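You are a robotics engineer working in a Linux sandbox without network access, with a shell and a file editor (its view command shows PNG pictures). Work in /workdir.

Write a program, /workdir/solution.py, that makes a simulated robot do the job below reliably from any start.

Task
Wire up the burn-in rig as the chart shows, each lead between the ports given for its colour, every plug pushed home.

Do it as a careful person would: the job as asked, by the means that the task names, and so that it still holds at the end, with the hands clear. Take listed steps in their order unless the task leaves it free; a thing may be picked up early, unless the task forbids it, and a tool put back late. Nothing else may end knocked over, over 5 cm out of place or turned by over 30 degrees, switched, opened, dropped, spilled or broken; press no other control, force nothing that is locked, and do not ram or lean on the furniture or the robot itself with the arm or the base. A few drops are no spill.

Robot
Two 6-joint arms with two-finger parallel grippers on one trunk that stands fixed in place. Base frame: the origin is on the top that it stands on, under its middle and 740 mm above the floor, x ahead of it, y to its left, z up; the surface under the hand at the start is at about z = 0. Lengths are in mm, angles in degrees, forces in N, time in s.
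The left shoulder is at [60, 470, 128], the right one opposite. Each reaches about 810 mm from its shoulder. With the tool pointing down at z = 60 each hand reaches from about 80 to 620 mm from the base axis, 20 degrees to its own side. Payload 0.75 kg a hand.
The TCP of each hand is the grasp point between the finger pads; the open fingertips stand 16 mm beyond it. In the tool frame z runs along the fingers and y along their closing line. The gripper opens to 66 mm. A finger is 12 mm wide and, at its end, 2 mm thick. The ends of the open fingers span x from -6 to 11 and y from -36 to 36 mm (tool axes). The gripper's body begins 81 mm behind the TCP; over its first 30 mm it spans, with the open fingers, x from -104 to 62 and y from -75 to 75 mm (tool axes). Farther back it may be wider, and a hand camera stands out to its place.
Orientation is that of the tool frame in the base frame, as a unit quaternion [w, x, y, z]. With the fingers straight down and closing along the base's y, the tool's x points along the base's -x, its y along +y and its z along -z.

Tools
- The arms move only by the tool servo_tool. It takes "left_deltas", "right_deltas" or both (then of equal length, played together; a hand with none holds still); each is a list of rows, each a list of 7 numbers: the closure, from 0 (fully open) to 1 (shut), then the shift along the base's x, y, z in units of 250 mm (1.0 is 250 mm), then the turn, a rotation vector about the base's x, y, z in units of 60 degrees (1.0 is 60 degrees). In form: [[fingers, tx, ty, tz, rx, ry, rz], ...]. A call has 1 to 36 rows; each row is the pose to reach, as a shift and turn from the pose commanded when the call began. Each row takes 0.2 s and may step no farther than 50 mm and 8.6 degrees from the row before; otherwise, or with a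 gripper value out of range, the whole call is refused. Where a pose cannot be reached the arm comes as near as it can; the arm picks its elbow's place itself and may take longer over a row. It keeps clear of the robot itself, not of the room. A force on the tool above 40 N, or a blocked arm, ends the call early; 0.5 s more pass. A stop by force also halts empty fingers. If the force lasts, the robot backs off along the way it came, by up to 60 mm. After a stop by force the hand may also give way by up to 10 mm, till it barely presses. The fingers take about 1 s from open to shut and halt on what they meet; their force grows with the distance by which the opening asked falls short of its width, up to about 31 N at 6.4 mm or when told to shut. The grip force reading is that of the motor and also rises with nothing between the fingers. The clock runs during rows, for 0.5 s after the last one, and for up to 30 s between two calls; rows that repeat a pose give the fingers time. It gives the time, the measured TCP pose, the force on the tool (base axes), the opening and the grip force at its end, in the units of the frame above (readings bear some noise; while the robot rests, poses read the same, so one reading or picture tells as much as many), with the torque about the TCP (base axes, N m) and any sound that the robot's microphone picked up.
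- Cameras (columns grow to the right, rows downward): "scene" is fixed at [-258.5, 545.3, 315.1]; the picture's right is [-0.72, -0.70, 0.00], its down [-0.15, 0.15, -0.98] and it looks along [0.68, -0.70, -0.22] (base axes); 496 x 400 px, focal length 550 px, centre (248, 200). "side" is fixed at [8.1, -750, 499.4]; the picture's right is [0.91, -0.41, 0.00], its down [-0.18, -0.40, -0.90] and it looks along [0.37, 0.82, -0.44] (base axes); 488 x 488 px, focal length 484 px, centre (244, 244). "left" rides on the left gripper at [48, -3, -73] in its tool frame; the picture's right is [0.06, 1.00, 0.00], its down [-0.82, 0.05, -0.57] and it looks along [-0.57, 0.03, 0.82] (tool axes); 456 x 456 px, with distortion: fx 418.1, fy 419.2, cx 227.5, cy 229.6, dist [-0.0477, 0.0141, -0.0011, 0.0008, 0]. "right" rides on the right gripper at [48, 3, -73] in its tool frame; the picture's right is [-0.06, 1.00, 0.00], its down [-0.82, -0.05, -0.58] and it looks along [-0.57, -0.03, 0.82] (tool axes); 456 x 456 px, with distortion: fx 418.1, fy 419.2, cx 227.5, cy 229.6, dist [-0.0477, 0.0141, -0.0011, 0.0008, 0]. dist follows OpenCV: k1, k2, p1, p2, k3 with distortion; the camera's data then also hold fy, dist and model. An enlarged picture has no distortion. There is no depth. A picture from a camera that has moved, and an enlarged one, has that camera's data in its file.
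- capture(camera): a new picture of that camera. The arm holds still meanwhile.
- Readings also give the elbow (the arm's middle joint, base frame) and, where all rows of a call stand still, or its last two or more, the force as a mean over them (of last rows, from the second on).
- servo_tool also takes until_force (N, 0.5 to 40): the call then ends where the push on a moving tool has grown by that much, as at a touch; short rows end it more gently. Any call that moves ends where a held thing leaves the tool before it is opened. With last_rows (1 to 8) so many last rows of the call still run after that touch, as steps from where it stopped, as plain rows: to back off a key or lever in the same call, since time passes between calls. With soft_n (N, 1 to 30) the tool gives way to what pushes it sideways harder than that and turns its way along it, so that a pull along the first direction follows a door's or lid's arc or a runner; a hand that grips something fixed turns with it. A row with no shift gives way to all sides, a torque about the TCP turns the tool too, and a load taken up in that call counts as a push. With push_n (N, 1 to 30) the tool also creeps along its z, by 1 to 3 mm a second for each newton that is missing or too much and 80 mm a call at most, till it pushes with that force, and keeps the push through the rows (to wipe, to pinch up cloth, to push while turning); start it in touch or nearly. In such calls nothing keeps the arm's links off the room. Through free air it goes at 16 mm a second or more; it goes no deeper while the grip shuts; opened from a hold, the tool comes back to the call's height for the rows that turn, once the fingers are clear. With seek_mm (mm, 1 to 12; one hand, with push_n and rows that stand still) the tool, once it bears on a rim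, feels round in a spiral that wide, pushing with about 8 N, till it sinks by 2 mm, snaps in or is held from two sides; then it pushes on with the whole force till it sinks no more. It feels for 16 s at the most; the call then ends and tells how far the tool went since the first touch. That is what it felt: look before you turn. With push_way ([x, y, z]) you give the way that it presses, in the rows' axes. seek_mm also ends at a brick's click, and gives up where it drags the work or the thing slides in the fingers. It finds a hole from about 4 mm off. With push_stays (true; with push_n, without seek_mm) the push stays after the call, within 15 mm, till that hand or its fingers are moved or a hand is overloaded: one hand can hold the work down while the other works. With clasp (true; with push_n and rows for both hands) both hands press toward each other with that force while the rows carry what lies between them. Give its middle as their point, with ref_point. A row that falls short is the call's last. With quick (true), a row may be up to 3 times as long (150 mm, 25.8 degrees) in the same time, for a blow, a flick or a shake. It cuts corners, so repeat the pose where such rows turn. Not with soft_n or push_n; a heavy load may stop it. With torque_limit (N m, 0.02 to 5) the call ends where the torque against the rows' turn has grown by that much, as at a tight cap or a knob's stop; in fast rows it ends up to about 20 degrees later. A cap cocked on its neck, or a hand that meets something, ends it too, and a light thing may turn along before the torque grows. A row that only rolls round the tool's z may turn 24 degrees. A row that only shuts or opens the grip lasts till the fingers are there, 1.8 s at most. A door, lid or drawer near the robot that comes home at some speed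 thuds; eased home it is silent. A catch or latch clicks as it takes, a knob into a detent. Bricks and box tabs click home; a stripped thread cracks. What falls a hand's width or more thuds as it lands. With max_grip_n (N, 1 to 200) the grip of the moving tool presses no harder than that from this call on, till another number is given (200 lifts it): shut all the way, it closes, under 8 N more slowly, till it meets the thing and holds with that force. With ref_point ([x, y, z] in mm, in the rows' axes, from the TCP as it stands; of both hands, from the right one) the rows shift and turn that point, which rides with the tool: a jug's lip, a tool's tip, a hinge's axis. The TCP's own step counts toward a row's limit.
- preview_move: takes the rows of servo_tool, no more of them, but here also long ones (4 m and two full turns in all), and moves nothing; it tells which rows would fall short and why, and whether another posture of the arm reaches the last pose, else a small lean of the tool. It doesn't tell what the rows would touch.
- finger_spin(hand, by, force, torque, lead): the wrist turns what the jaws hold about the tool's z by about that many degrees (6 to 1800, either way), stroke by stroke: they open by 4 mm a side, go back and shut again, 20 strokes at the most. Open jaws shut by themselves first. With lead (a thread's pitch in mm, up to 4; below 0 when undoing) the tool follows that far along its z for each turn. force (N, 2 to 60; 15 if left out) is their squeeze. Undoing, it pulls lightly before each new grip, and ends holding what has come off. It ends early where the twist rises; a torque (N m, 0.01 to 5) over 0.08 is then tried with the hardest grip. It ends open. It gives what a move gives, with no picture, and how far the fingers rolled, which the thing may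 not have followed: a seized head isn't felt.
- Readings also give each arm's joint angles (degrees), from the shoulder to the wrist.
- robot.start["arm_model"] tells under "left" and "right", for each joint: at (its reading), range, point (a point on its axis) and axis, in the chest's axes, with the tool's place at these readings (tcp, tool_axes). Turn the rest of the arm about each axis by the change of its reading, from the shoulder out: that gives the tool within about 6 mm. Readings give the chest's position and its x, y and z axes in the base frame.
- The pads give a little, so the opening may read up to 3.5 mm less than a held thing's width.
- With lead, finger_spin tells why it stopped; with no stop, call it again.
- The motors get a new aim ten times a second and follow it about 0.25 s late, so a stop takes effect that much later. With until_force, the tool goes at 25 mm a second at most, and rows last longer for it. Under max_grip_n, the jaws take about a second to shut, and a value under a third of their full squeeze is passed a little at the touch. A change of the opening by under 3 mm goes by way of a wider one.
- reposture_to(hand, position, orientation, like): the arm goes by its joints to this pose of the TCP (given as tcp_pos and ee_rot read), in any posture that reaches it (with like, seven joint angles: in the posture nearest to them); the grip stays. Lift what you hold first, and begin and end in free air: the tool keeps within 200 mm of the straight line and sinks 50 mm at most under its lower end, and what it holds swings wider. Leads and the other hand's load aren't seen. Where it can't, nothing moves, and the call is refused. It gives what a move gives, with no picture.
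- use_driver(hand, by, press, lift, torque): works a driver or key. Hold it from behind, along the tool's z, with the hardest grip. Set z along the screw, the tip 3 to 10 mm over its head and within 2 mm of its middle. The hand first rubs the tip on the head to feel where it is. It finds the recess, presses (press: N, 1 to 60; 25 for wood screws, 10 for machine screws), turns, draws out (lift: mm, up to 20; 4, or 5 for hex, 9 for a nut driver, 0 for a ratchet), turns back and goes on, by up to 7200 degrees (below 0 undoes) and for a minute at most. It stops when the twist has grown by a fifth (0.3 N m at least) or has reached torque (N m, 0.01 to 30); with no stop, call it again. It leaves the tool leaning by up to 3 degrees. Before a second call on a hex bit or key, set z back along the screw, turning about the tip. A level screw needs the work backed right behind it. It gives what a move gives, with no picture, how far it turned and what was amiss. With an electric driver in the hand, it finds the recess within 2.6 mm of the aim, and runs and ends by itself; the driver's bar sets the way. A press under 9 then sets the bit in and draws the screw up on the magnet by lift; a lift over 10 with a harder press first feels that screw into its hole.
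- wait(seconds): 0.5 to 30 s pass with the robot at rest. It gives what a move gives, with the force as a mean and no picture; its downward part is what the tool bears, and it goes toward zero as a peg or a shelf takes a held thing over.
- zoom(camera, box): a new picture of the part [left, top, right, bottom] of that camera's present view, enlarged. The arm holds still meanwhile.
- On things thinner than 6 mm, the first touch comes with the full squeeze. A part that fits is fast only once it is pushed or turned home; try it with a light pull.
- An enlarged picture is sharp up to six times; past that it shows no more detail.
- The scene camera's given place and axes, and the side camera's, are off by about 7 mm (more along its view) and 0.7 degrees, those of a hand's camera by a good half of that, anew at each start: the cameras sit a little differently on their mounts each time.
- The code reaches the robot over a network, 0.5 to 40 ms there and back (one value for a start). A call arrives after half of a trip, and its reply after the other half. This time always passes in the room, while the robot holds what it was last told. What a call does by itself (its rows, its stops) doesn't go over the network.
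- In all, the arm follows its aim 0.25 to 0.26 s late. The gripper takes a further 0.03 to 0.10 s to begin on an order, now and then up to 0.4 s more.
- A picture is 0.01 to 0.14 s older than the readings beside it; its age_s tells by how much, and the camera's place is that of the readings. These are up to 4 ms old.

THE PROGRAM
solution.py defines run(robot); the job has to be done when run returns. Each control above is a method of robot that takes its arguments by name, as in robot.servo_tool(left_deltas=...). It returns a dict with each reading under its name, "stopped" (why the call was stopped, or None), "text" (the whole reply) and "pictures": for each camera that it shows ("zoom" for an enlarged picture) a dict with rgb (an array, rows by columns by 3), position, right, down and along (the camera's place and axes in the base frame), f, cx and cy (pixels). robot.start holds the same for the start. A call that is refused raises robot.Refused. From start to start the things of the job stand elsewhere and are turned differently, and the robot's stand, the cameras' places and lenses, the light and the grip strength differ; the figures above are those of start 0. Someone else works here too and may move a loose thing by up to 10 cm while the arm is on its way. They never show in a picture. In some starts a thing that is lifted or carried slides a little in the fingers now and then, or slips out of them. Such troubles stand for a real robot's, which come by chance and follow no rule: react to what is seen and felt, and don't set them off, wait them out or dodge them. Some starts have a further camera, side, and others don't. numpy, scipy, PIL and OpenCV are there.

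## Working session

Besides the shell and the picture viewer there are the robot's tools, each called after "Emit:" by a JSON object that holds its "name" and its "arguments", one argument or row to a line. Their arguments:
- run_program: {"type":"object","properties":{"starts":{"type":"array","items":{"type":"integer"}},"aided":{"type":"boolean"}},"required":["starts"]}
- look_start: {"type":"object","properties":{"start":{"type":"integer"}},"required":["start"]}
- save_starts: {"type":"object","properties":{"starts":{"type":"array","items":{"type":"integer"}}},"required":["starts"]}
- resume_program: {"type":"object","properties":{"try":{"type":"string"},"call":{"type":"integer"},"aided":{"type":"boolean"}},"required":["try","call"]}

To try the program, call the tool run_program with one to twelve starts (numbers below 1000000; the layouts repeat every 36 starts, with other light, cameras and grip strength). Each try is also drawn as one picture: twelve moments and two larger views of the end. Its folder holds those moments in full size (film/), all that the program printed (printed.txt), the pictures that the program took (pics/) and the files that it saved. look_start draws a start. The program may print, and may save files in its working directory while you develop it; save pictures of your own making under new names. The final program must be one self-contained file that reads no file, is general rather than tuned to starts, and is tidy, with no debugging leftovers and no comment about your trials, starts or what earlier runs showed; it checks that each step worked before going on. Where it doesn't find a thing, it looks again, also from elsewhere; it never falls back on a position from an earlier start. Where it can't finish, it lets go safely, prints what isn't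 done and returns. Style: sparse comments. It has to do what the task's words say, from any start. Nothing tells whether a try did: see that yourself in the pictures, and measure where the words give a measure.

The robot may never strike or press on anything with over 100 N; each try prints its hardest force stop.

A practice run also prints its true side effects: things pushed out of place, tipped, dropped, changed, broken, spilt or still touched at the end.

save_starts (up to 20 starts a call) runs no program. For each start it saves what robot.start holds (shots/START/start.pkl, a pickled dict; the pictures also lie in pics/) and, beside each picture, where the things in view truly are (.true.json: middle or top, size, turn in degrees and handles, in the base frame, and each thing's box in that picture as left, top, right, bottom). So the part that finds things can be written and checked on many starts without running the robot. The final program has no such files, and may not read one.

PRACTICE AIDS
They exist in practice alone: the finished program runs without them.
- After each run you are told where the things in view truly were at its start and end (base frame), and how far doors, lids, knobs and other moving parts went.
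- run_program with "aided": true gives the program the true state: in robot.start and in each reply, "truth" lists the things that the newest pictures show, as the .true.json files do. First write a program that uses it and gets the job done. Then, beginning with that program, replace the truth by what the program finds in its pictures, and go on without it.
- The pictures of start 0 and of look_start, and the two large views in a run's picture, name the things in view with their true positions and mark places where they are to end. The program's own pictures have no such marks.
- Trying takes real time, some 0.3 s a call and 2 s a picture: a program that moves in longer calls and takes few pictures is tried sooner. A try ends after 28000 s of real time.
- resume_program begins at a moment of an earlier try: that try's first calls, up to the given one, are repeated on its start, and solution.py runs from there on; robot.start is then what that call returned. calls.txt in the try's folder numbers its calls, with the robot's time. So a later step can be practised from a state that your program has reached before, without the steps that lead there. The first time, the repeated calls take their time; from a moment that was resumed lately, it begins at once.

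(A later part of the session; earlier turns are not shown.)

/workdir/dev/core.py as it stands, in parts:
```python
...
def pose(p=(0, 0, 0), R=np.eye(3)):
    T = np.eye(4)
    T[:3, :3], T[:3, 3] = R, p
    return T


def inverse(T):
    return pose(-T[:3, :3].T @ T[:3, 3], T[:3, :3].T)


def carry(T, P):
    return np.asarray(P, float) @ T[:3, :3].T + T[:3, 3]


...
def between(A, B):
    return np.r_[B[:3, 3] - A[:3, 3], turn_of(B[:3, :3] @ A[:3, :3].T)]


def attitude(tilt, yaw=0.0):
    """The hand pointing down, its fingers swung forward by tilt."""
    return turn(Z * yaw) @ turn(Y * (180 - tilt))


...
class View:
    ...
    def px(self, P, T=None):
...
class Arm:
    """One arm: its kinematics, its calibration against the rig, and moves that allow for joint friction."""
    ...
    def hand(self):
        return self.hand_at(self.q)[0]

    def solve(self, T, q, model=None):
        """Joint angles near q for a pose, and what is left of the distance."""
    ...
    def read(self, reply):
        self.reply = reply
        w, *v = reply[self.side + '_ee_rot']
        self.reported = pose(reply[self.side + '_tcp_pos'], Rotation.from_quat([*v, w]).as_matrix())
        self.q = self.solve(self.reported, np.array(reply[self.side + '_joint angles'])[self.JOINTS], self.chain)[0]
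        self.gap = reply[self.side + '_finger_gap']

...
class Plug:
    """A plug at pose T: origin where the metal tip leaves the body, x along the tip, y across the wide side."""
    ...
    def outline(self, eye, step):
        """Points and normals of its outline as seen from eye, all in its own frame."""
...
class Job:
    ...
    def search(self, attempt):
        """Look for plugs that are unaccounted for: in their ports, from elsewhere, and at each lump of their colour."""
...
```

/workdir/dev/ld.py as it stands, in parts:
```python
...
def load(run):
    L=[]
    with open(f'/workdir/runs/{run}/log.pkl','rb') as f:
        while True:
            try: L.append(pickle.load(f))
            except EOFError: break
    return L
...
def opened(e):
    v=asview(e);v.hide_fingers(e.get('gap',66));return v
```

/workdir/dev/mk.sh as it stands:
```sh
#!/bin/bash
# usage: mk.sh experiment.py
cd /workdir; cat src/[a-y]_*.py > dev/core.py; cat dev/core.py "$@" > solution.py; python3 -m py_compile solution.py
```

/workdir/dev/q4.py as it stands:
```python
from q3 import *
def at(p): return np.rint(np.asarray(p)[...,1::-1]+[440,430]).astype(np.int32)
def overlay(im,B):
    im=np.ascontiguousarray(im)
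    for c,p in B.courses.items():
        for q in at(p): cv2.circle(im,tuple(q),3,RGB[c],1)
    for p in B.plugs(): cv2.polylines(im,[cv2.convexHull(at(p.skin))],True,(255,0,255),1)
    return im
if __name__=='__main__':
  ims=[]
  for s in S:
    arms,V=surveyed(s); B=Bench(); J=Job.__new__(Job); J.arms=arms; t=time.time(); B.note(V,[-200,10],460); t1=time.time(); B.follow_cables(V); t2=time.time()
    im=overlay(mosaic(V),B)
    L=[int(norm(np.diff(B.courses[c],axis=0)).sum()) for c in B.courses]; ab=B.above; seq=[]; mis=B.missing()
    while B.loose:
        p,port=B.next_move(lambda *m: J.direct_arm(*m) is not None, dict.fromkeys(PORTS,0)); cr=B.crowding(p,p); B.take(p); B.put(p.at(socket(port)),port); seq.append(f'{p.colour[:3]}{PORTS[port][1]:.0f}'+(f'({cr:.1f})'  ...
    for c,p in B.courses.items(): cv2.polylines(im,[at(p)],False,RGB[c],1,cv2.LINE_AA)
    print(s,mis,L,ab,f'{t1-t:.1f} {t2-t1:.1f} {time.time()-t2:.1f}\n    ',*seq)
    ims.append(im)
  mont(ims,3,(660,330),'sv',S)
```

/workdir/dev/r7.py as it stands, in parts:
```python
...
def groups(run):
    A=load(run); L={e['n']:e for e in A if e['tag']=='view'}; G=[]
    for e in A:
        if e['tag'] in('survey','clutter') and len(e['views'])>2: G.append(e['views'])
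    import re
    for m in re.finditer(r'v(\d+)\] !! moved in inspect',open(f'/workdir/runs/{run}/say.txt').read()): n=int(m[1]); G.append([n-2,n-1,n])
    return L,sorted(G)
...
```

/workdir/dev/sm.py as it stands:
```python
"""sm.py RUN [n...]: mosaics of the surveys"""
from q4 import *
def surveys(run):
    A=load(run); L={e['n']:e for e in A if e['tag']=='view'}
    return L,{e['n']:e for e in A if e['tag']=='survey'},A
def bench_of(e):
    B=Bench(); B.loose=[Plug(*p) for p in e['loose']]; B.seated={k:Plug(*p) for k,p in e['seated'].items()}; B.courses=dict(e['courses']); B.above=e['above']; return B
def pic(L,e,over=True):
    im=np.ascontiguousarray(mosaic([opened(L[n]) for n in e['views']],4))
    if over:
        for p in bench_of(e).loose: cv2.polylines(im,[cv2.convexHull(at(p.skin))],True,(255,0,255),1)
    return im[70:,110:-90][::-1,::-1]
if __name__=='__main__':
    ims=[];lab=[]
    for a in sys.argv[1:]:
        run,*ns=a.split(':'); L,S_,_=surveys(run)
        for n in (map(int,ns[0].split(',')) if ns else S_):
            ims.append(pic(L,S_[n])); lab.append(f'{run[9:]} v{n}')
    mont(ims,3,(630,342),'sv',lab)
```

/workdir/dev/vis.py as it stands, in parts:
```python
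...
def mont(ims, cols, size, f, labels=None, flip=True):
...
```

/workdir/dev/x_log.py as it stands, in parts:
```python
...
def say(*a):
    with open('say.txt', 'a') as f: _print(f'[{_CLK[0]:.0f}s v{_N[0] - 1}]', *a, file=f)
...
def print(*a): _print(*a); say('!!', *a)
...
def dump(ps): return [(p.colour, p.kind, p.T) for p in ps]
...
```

View /workdir/v/sv.png

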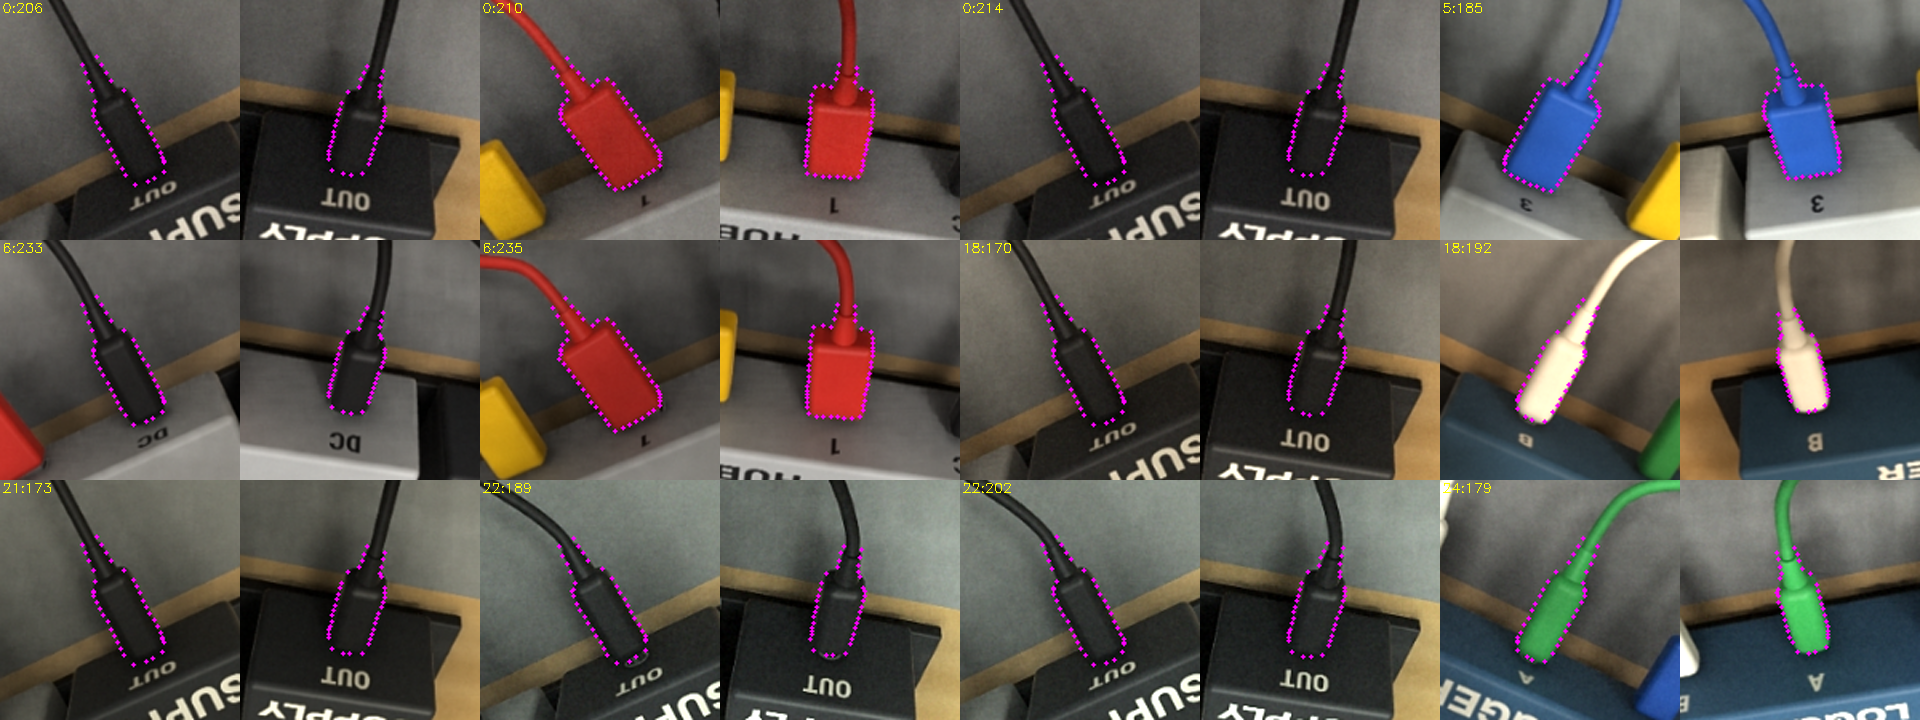

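```bash
cd /workdir/dev; ls ../runs/013_start22; grep -c pop ../runs/013_start*/say.txt | tr '\n' ' ' | sed 's/..\/runs\/013_start//g; s/\/say.txt//g'; echo; for s in 0 2 3 5 6 10 12 18 21 22 23 24; do grep "HANDLE\|slid\|unsure" ../runs/013_start$s/say.txt | grep -B1 "slid\|unsure" | grep -v "^--" | sed "s/ \[[-0-9., ]*\] y.* f[0-9.]* / /; s/trap.*//" | tr '\n' ' ' | sed "s/^/$s: /" | cut -c1-420; echo; done;  grep -B14 -A1 -m1 'SEATED SUPPLY' ../runs/013_start22/say.txt | cut -c1-120 | tail -9; grep -B12 -m1 '  SEATED SUPPLY' ../runs/013_start22/say.txt | cut -c1-120
cat > s2.py <<'E'
from r7 import *
ims=[];lab=[]
for a in sys.argv[1:]:
    run,ns=a.split(':'); A=load(run if '_' in run else '013_start'+run); L={e['n']:e for e in A if e['tag']=='view'}; H={e['n']:e for e in A if e['tag']=='inhand'}
    for n in map(int,ns.split(',')):
        v=opened(L[n]); h=H[n]; im=cv2.resize((v.rgb[20:270,103:353]*1.5).clip(0,255).astype(np.uint8),None,fx=2,fy=2)
        for T,col in ((h['before'],(0,255,0)),(h['after'],(255,0,255))):
            p=Plug(h['colour'],h['kind'],v.hand@T); P,_=p.outline(carry(inverse(p.T),v.T[:3,3]),1.5)
            for q in (v.px(carry(p.T,P))-[103,20])*2+.5: cv2.circle(im,(int(q[0]),int(q[1])),1,col,-1)
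        ims.append(im); lab.append(f'{run}:{n}')
mont(ims,4,470,'sv',lab)
E
python3 s2.py 24:30,31 5:25,26
```

```text
calls.txt
film
film.png
log.pkl
pics
printed.txt
say.txt
solution.py
0:1 10:8 12:0 18:1 2:2 21:0 22:1 23:2 24:0 3:2 5:0 6:1 

2: [960s v184] HANDLE right red usb-c DOCK A IN  [974s v186]   in hand [ 3.4 -0.1 -2.3 -0.   0.1  0.4]  !! slid 


5: [90s v23] HANDLE left black dc SUPPLY OUT  [105s v25]   in hand [ 5.2  0.3 -1.8  0.  -9.1 -0.4]  !! slid 


10: [89s v23] HANDLE left black dc SUPPLY OUT  [103s v25]   in hand [  4.8   0.4  -1.2   0.1 -10.9  -0.4]  !! slid [2531s v500] HANDLE right yellow usb-c DOCK B IN  [2546s v502]   in hand [ 5.7 -0.  -2.1  0.  -0.9  0. ]  !! slid 


18: [584s v107] HANDLE right white jack LOGGER B  [600s v109]   in hand [ 5.  -0.1 -1.9  0.  -4.2  0.1]  !! slid 


22: [92s v23] HANDLE right green jack LOGGER A  [108s v25]   in hand [ 4.9 -0.1 -2.7  0.  -7.   0.1]  !! slid [1107s v190] HANDLE left black dc SUPPLY OUT  [1121s v192]   in hand [ 4.6 -0.  -2.6  0.  -9.2 -0.1]  !! slid 


24: [129s v28] HANDLE left black dc HUB DC  [147s v30]   in hand [  5.5   0.   -1.7   0.  -10.4  -0.2]  !! slid [583s v93] HANDLE right green jack LOGGER A  [605s v95]   in hand [ 5.4 -0.3 -1.5  0.  -2.4  0.4]  !! slid 

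[235s v42]   down [-88.2 163.6  19. ] [-0.9  1.4 -0.5  0.3 -0.   0.3] [ 0.1 -1.2  1.7]
[236s v42]   grip 10.8 low -0.1
[241s v43]   in hand [ 1.1  0.   0.3  0.  -0.7  0.1]  
[247s v43]   press 3.0 [-3.5 -0.1 -0.7 -0.   0.4  0.2] [-7.8  2.  -0.4]
[248s v43]   press 6.0 [-1.1 -0.2 -0.6 -0.1  0.4  0.3] [-9.6 -1.  -1.2]
[250s v43]   text None ['heard: snap']
[250s v43]   press 9.0 [ 2.  -0.1 -0.7  0.   0.3  0.3] [-14.8   0.3  -0.7]
[253s v43]   SEATED SUPPLY OUT 1
[263s v46] HANDLE left black dc [-65.5, 127.1, 5.1] y-15 r-1 p-1 m0.94 f0.85 HUB DC trap 0.0 real 565
[176s v29]   !! NOT SEATED LOGGER A 0
[187s v29]   LAY grek(-109,-102,-30,m0.00) crowding 0.0
[212s v38] survey blac(-68,122,19) blac(-85,165,23) reda(-83,-33,-19) redc(-93,-77,-21) yela(-116,296,-21) yelc(-133,252
[227s v41] HANDLE left black dc [-84.9, 165.1, 4.1] y23 r-8 p-0 m0.94 f0.80 SUPPLY OUT trap 0.0 real 501
[227s v41]   pick tilt 25 yaw 23 low 0.8 gap 24 run 0 back 0 cost 0.0 harm 0.0
[235s v42]   down [-88.2 163.6  19. ] [-0.9  1.4 -0.5  0.3 -0.   0.3] [ 0.1 -1.2  1.7]
[236s v42]   grip 10.8 low -0.1
[241s v43]   in hand [ 1.1  0.   0.3  0.  -0.7  0.1]  
[247s v43]   press 3.0 [-3.5 -0.1 -0.7 -0.   0.4  0.2] [-7.8  2.  -0.4]
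[248s v43]   press 6.0 [-1.1 -0.2 -0.6 -0.1  0.4  0.3] [-9.6 -1.  -1.2]
[250s v43]   text None ['heard: snap']
[250s v43]   press 9.0 [ 2.  -0.1 -0.7  0.   0.3  0.3] [-14.8   0.3  -0.7]
[253s v43]   SEATED SUPPLY OUT 1
```

View /workdir/v/sv.png

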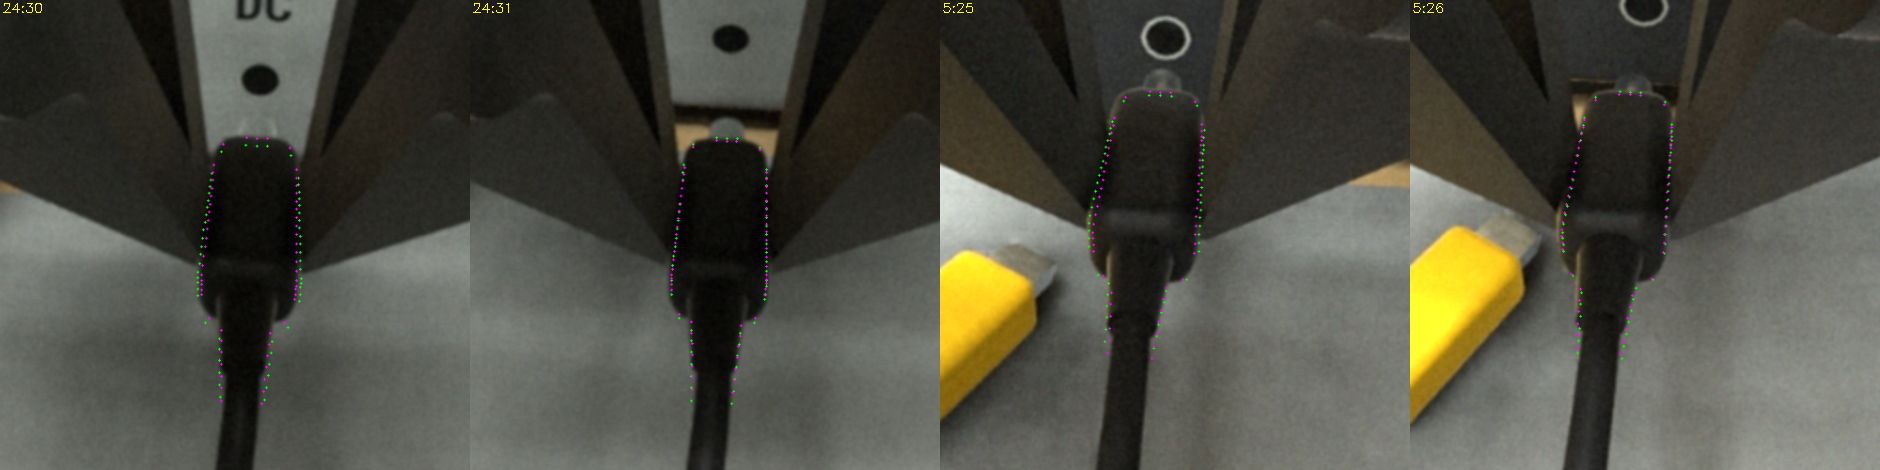

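```bash
cd /workdir/dev; for s in 0 6 18 22 23; do grep -B3 pop ../runs/013_start$s/say.txt | grep -v down | cut -c1-110 | sed "s/^/$s /"; done; python3 - <<'E'
import glob,re,numpy as np
np.set_printoptions(linewidth=200,suppress=True,precision=1)
D={}
for f in sorted(glob.glob('/workdir/runs/01[23]_*/say.txt')):
    first=False
    for l in open(f):
        if 'HANDLE' in l: first=True; k=l.split()[5]; c=l.split()[4]
        m=re.search(r'in hand \[([^\]]*)\]',l)
        if m and first:
            first=False; d=np.array(m[1].split(),float); D.setdefault(k,[]).append(d)
            if abs(d[2]*.82+d[0]*.57)>1.4 or abs(d[4])>4: print(f[14:26],l.split()[1],c,k,d)
        if 'left the tool' in l and 'text' in l or 'slipped' in l: print(f[14:26],l[:80].strip())
for k,d in D.items(): print(k,len(d),np.median(d,0),1.48*np.median(abs(d-np.median(d,0)),0))
E
python3 - <<'E'
import json,glob
f=sorted(glob.glob('/workdir/shots/0/pics/*left.true.json'))[0]; print(open(f).read()[:900])
E
```

```text
0 [1076s v211]   pick tilt 25 yaw 6 low 20.5 gap 29 run 0 back 28.0 cost 0.3 harm 0.0
0 [1083s v212]   grip 16.0 low 21.5
0 [1085s v212]   text None ['heard: pop']
6 [1230s v236]   pick tilt 25 yaw 7 low 20.1 gap 29 run 0 back 28.0 cost 0.3 harm 0.0
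6 [1237s v237]   grip 15.9 low 21.1
6 [1239s v237]   text None ['heard: pop']
18 [1012s v193]   pick tilt 25 yaw -1 low 20.2 gap 23 run 0 back 31.5 cost 0.4 harm 0.0
18 [1023s v194]   grip 9.9 low 20.1
18 [1025s v194]   text None ['heard: pop']
22 [1107s v190]   pick tilt 25 yaw 3 low 18.7 gap 24 run 0 back 28.0 cost 0.3 harm 0.0
22 [1116s v191]   grip 10.8 low 18.4
22 [1117s v191]   text None ['heard: pop']
23 [1367s v261]   text None ['stops so far: 1']
23 [1367s v261]   grip 12.0 low 20.8
23 [1369s v261]   text None ['heard: pop', 'stops so far: 1']
23 --
23 [1433s v277]   text None ['stops so far: 1']
23 [1433s v277]   grip 10.0 low 19.5
23 [1435s v277]   text None ['heard: pop', 'stops so far: 1']
013_start10/ v25] black dc [  4.8   0.4  -1.2   0.1 -10.9  -0.4]
013_start10/ v502] yellow usb-c [ 5.7 -0.  -2.1  0.  -0.9  0. ]
013_start12/ [781s v151]   text stopped in row 8 (left hand): the held thing left the tool; t
013_start12/ v289] blue usb-a [ 1.9 -0.   0.9  0.1 -3.6  0. ]
013_start18/ v109] white jack [ 5.  -0.1 -1.9  0.  -4.2  0.1]
013_start18/ v130] white jack [ 1.1 -0.1  1.  -0.   1.   0.1]
013_start2/s v108] green jack [-0.4 -0.1 -1.6 -0.   1.2 -0.1]
013_start2/s [914s v172]   text stopped in row 2 (right hand): the held thing left the tool;
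013_start22/ v25] green jack [ 4.9 -0.1 -2.7  0.  -7.   0.1]
013_start22/ v192] black dc [ 4.6 -0.  -2.6  0.  -9.2 -0.1]
013_start23/ v76] yellow usb-a [ 1.8  0.1  0.5 -0.   0.4 -0. ]
013_start23/ v118] black dc [ 1.6  0.   1.   0.  -1.8 -0. ]
013_start23/ v149] blue usb-c [-1.9  0.1 -1.4 -0.   1.2 -0.1]
013_start24/ v30] black dc [  5.5   0.   -1.7   0.  -10.4  -0.2]
013_start24/ v39] black dc [ 1.4 -0.   1.  -0.   2.1  0. ]
013_start24/ v95] green jack [ 5.4 -0.3 -1.5  0.  -2.4  0.4]
013_start3/s v176] yellow usb-c [ 0.9 -0.   1.1 -0.  -2.2  0.1]
013_start5/s v25] black dc [ 5.2  0.3 -1.8  0.  -9.1 -0.4]
013_start6/s v167] red usb-c [-1.1 -0.1 -1.8  0.   1.4  0.5]
dc 26 [ 1.2  0.   0.   0.  -0.6  0. ] [0.2 0.  0.4 0.  0.8 0.1]
jack 53 [ 0.3 -0.1 -0.4  0.   0.3  0.1] [0.7 0.  0.7 0.  1.3 0.1]
usb-c 40 [ 0.3 -0.1 -0.9  0.   0.9  0. ] [0.7 0.  0.5 0.  1.3 0.1]
usb-a 42 [ 0.9  0.  -0.3  0.   0.1  0. ] [0.4 0.1 0.5 0.1 0.6 0.1]
{"time_s": 0.0, "things": [{"name": "black lead", "centre": [270.0, 74.0, 2.0], "corners": [[193.0, 74.0, 2.0], [199.0, 43.0, 2.0], [365.0, 73.0, 6.0], [354.0, 118.0, 6.0]], "top_z": 6.0, "box": [122, -3, 217, 81]}, {"name": "black plug", "centre": [379.0, 124.0, 6.0], "size": [12.0, 11.0, 38.0], "yaw": -76.0, "tilt": 90, "foot_top_z": [0.0, 11.0], "box": [210, 64, 233, 130]}, {"name": "black plug", "centre": [390.0, 79.0, 6.0], "size": [12.0, 11.0, 38.0], "yaw": -76.0, "tilt": 90, "foot_top_z": [0.0, 11.0], "box": [147, 79, 172, 143]}, {"name": "red lead", "centre": [244.0, -205.0, 2.0], "corners": [[166.0, -225.0, 2.0], [182.0, -252.0, 2.0], [340.0, -183.0, 5.0], [316.0, -143.0, 5.0]], "top_z": 5.0}, {"name": "red plug", "centre": [340.0, -131.0, 5.0], "size": [17.0, 10.0, 39.0], "yaw": -64.0, "tilt": 90, "foot_top_z": [0.0, 10.0]}, {"name": "red plug",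 "centre": [361.0, -172.0, 5.0], 
```

```bash
cd /workdir/dev; python3 - <<'E'
from sm import *
A=[e for e in load('013_start2') if e['tag']=='view']
for e in A[-5:]: print(e['n'],e['side'],e['q'],e['hand'][:3,3],e['hand'][:3,2])
A=load('013_start23'); 
d=[e for e in A if e['tag']=='arms'][0]['arms'][1]; print(d['limits'].T)
E
grep -n -m3 -B3 "farther" ../runs/013_start2/say.txt | cut -c1-200; grep -n -m1 -B3 "farther" ../runs/013_start22/say.txt | cut -c1-200;  grep -m1 -B2 -A3 "blocked" ../runs/013_start23/say.txt | cut -c1-260; grep -h "heard" ../runs/013_start*/say.txt | sed 's/.*heard/heard/; s/.,.*//; s/.\]//' | sort | uniq -c; grep -h -B4 -A6 -m1 "left the tool" ../runs/013_start12/say.txt | cut -c1-220
```

```text
294 right [ 73.47  -8.86 107.49 -10.99  86.19 128.92] [-248.25 -118.35  192.26] [ 0.09 -0.11 -0.99]
295 right [ 57.41 -11.31 126.28 -27.31  65.15  96.69] [-146.17 -199.01  121.44] [ 0.31 -0.18 -0.93]
296 right [ 69.59   2.95 111.59 -29.24  64.86  94.73] [-157.28  -85.95  116.61] [ 0.37 -0.1  -0.92]
297 right [120.2  -31.01 147.33 -21.85  73.71 129.58] [-376.07 -243.62   94.53] [ 0.33  0.   -0.94]
298 right [112.98 -31.66 147.57 -19.92  72.55 123.15] [-364.33 -243.25   92.75] [ 0.29 -0.03 -0.96]
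[[-175. -104.    2. -175. -105. -175.]
 [ 175.   70.  178.  175.  126.  175.]]
492-[1474s v296] survey blac(-44,-393,101,m0.66) blac(-316,-294,-37,m0.53)
493-[1483s v296]   text None ['stops so far: 1, the hardest at 40 N']
494-[1484s v297]   text None ['stops so far: 1, the hardest at 40 N']
495:[1484s v298] !! Trying again: row 1 steps farther than a row can; nothing moved
496:[1484s v298] !! Trying again: row 1 steps farther than a row can; nothing moved
497:[1484s v298] !! Trying again: row 1 steps farther than a row can; nothing moved
94-[487s v81]   press 12.0 [-12.5   3.4   1.9   0.7   1.   -0.5] [-27.2  -3.3   6. ]
95-[488s v81]   press 15.0 [-12.6   3.5   1.9   0.7   1.1  -0.5] [-27.6  -2.8   5.5]
96-[488s v81]   !! push failed
97:[488s v81] !! Trying again: row 1 steps farther than a row can; nothing moved
[1028s v199]   grip 15.6 low 7.2
[1035s v199]   force [  8.6 -33.3  -3.7]
[1036s v199]   text stopped in row 4 (right hand): the arm was blocked; the commanded pose is now the measured one ['stops so far: 1', 'stopped in row 4 (right hand): the arm was blocked; the commanded pose is now the measured one']
[1036s v199] !! Trying again: the right arm was stopped: stopped in row 4 (right hand): the arm was blocked; the commanded pose is now the measured one
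[1037s v199]   text None ['stops so far: 1']
[1038s v199]   text None ['stops so far: 1']
      2 heard: po
     16 heard: pop
    153 heard: snap
[765s v150] HANDLE left yellow usb-c [-62.0, 220.7, 5.1] y-26 r7 p0 m0.92 f1.00 DOCK B IN trap 0.0 real 1345
[765s v150]   pick tilt 25 yaw -26 low 0.9 gap 25 run 0 back 0 cost 0.1 harm 0.1
[774s v151]   down [-65.3 222.3  19.1] [-0.6  0.4 -0.2 -0.2 -0.1 -0.1] [-2.2  2.8  0.8]
[775s v151]   grip 12.0 low 1.4
[781s v151]   text stopped in row 8 (left hand): the held thing left the tool; the commanded pose is now the measured one ['stopped in row 8 (left hand): the held thing left the tool; the commanded pose is now the measur
[781s v151] !! Trying again: the left arm was stopped: stopped in row 8 (left hand): the held thing left the tool; the commanded pose is now the measured one
[809s v160] survey yela(-43,263,-25) yelc(-68,178,-42) blua(-152,-107,15) bluc(-142,-150,13) whik(-159,-239,-33) whik(-137,-199,-33)
[828s v163] HANDLE right white jack [-137.0, -198.9, 4.7] y-33 r-1 p0 m0.93 f0.90 DOCK B SENSE trap 0.0 real 1445
[828s v163]   pick tilt 25 yaw -33 low 0.8 gap 23 run 0 back 0 cost 0.0 harm 0.0
[835s v164]   down [-140.  -196.9   19. ] [-0.1  0.  -0.9  0.1  0.2 -0.1] [-0.1  0.6  2.3]
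[836s v164]   grip 9.9 low -0.2
```

```bash
cd /workdir; cat > dev/x7.py <<'E'


import pickle
def run(robot):
    arm = Arm(robot, 'left'); out = []
    for tilt, yaw, z in ((3, 0, 20), (25, 0, 20), (25, 50, 20), (25, -50, 20), (25, 0, 100), (3, -90, 20), (-15, 0, 130)):
        for y in (-100, 0, 100, 200, 300, 400):
            for x in (260, 220, 180, 150, 120, 90, 60):
                T = pose([x, y, z], attitude(tilt, yaw))
                r = robot.preview_move(left_deltas=[[0, *(between(arm.command, T) / [250, 250, 250, 60, 60, 60]).tolist()]])
                q, miss = arm.solve(T, [50, 15, 95, 0, 70, 50 + yaw], arm.chain)
                out.append((tilt, yaw, z, y, x, q, miss, carry(T @ inverse(arm.tool), arm.points[4]), r['text']))
    pickle.dump(out, open('prev.pkl', 'wb'))
E
dev/mk.sh dev/x7.py
```

```text
(no output)
```

Emit:
{"name": "run_program", "arguments": {
  "starts": [0],
  "aided": true
}}

```text
start 0: the program ran to its end; ended at 2 s after 294 calls; force stops 0; side effects: none; picture: runs/016_start0/film.png
truly, at the start (base frame, mm): black lead middle [270.0, 74.0, 2.0]; black plug middle [379.0, 124.0, 6.0], turned -76.0 degrees; black plug middle [390.0, 79.0, 6.0], turned -76.0 degrees; red lead middle [244.0, -205.0, 2.0]; red plug middle [340.0, -131.0, 5.0], turned -64.0 degrees; red plug middle [361.0, -172.0, 5.0], turned -64.0 degrees; yellow lead middle [280.0, 270.0, 2.0]; yellow plug middle [389.0, 222.0, 5.0], turned -125.0 degrees; yellow plug middle [363.0, 184.0, 5.0], turned -125.0 degrees; blue lead middle [238.0, -278.0, 2.0]; blue plug middle [345.0, -222.0, 5.0], turned -74.0 degrees; blue plug middle [358.0, -266.0, 5.0], turned -74.0 degrees; green lead middle [276.0, -64.0, 2.0]; green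 plug middle [377.0, 5.0, 5.0], turned -67.0 degrees; green plug middle [395.0, -38.0, 5.0], turned -67.0 degrees; white lead middle [311.0, -340.0, 2.0]
truly, at the end (base frame, mm): black lead middle [270.0, 74.0, 2.0]; black plug middle [379.0, 124.0, 6.0], turned -76.0 degrees; black plug middle [390.0, 79.0, 6.0], turned -76.0 degrees; red lead middle [244.0, -205.0, 2.0]; red plug middle [340.0, -131.0, 5.0], turned -64.0 degrees; red plug middle [361.0, -172.0, 5.0], turned -64.0 degrees; yellow lead middle [280.0, 270.0, 2.0]; yellow plug middle [389.0, 222.0, 5.0], turned -125.0 degrees; yellow plug middle [363.0, 184.0, 5.0], turned -125.0 degrees; blue lead middle [238.0, -278.0, 2.0]; blue plug middle [345.0, -222.0, 5.0], turned -74.0 degrees; blue plug middle [358.0, -266.0, 5.0], turned -74.0 degrees; green lead middle [276.0, -64.0, 2.0]; green plug middle [377.0, 5.0, 5.0], turned -67.0 degrees; green plug middle [395.0, -38.0, 5.0], turned -67.0 degrees; white lead middle [311.0, -340.0, 2.0]
```

```bash
cd /workdir; python3 - <<'E'
import pickle,re,collections,numpy as np
R=pickle.load(open('runs/016_start0/prev.pkl','rb'))
C=collections.Counter(re.sub(r'[-\d.]+','#',r[-1])[:230] for r in R)
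for k,v in C.most_common(6): print(v,repr(k))
ok=C.most_common(1)[0][0]
for i in range(0,len(R),42):
    s=''
    for j in range(i,i+42,7):
        bad=[r for r in R[j:j+7] if re.sub(r'[-\d.]+','#',r[-1])[:230]!=ok]
        s+=f' y{R[j][3]}:'+(f'{bad[0][4]}(w{bad[0][7][0]:.0f},{bad[0][7][1]:.0f} e{bad[0][5][2]:.0f})' if bad else '-')
    print(R[i][:3],s)
E
```

```text
218 'every row is in reach'
35 "left hand would fall short: row # (row #: the arm would meet the robot's body; short by # mm and # degrees; no clear posture reaches the last pose from here)"
27 "left hand would fall short: row # (row #: the arm would meet the robot's body; short by # mm and # degrees; no clear posture reaches the last pose from here; it does with the tool turned by [#, #, #] degrees about the base axes)"
7 'left hand would fall short: row # (row #: the arm is stretched; short by # mm and # degrees; no clear posture reaches the last pose from here; it does with the tool turned by [#, #, #] degrees about the base axes)'
4 'left hand would fall short: row # (row #: joint # at its end (# is at the shoulder); short by # mm and # degrees; no clear posture reaches the last pose from here; it does with the tool turned by [#, #, #] degrees about the base a'
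2 "left hand would fall short: row # (row #: the arm would meet the robot's body; short by # mm and # degrees; another posture of the arm reaches the last pose)"
(3, 0, 20)  y-100:- y0:90(w80,-0 e87) y100:- y200:- y300:60(w50,300 e154) y400:180(w170,400 e161)
(25, 0, 20)  y-100:90(w6,-100 e47) y0:120(w36,-0 e88) y100:60(w-24,100 e112) y200:- y300:150(w66,300 e156) y400:220(w136,400 e167)
(25, 50, 20)  y-100:260(w206,-165 e21) y0:120(w66,-65 e65) y100:60(w6,35 e97) y200:- y300:- y400:220(w166,335 e155)
(25, -50, 20)  y-100:60(w6,-35 e75) y0:90(w36,65 e105) y100:- y200:- y300:150(w96,365 e166) y400:220(w166,465 e167)
(25, 0, 100)  y-100:60(w-24,-100 e32) y0:90(w6,-0 e81) y100:- y200:- y300:- y400:150(w66,400 e159)
(3, -90, 20)  y-100:- y0:90(w90,10 e90) y100:- y200:- y300:- y400:220(w220,410 e154)
(-15, 0, 130)  y-100:260(w312,-100 e15) y0:- y100:- y200:- y300:- y400:90(w142,400 e148)
```

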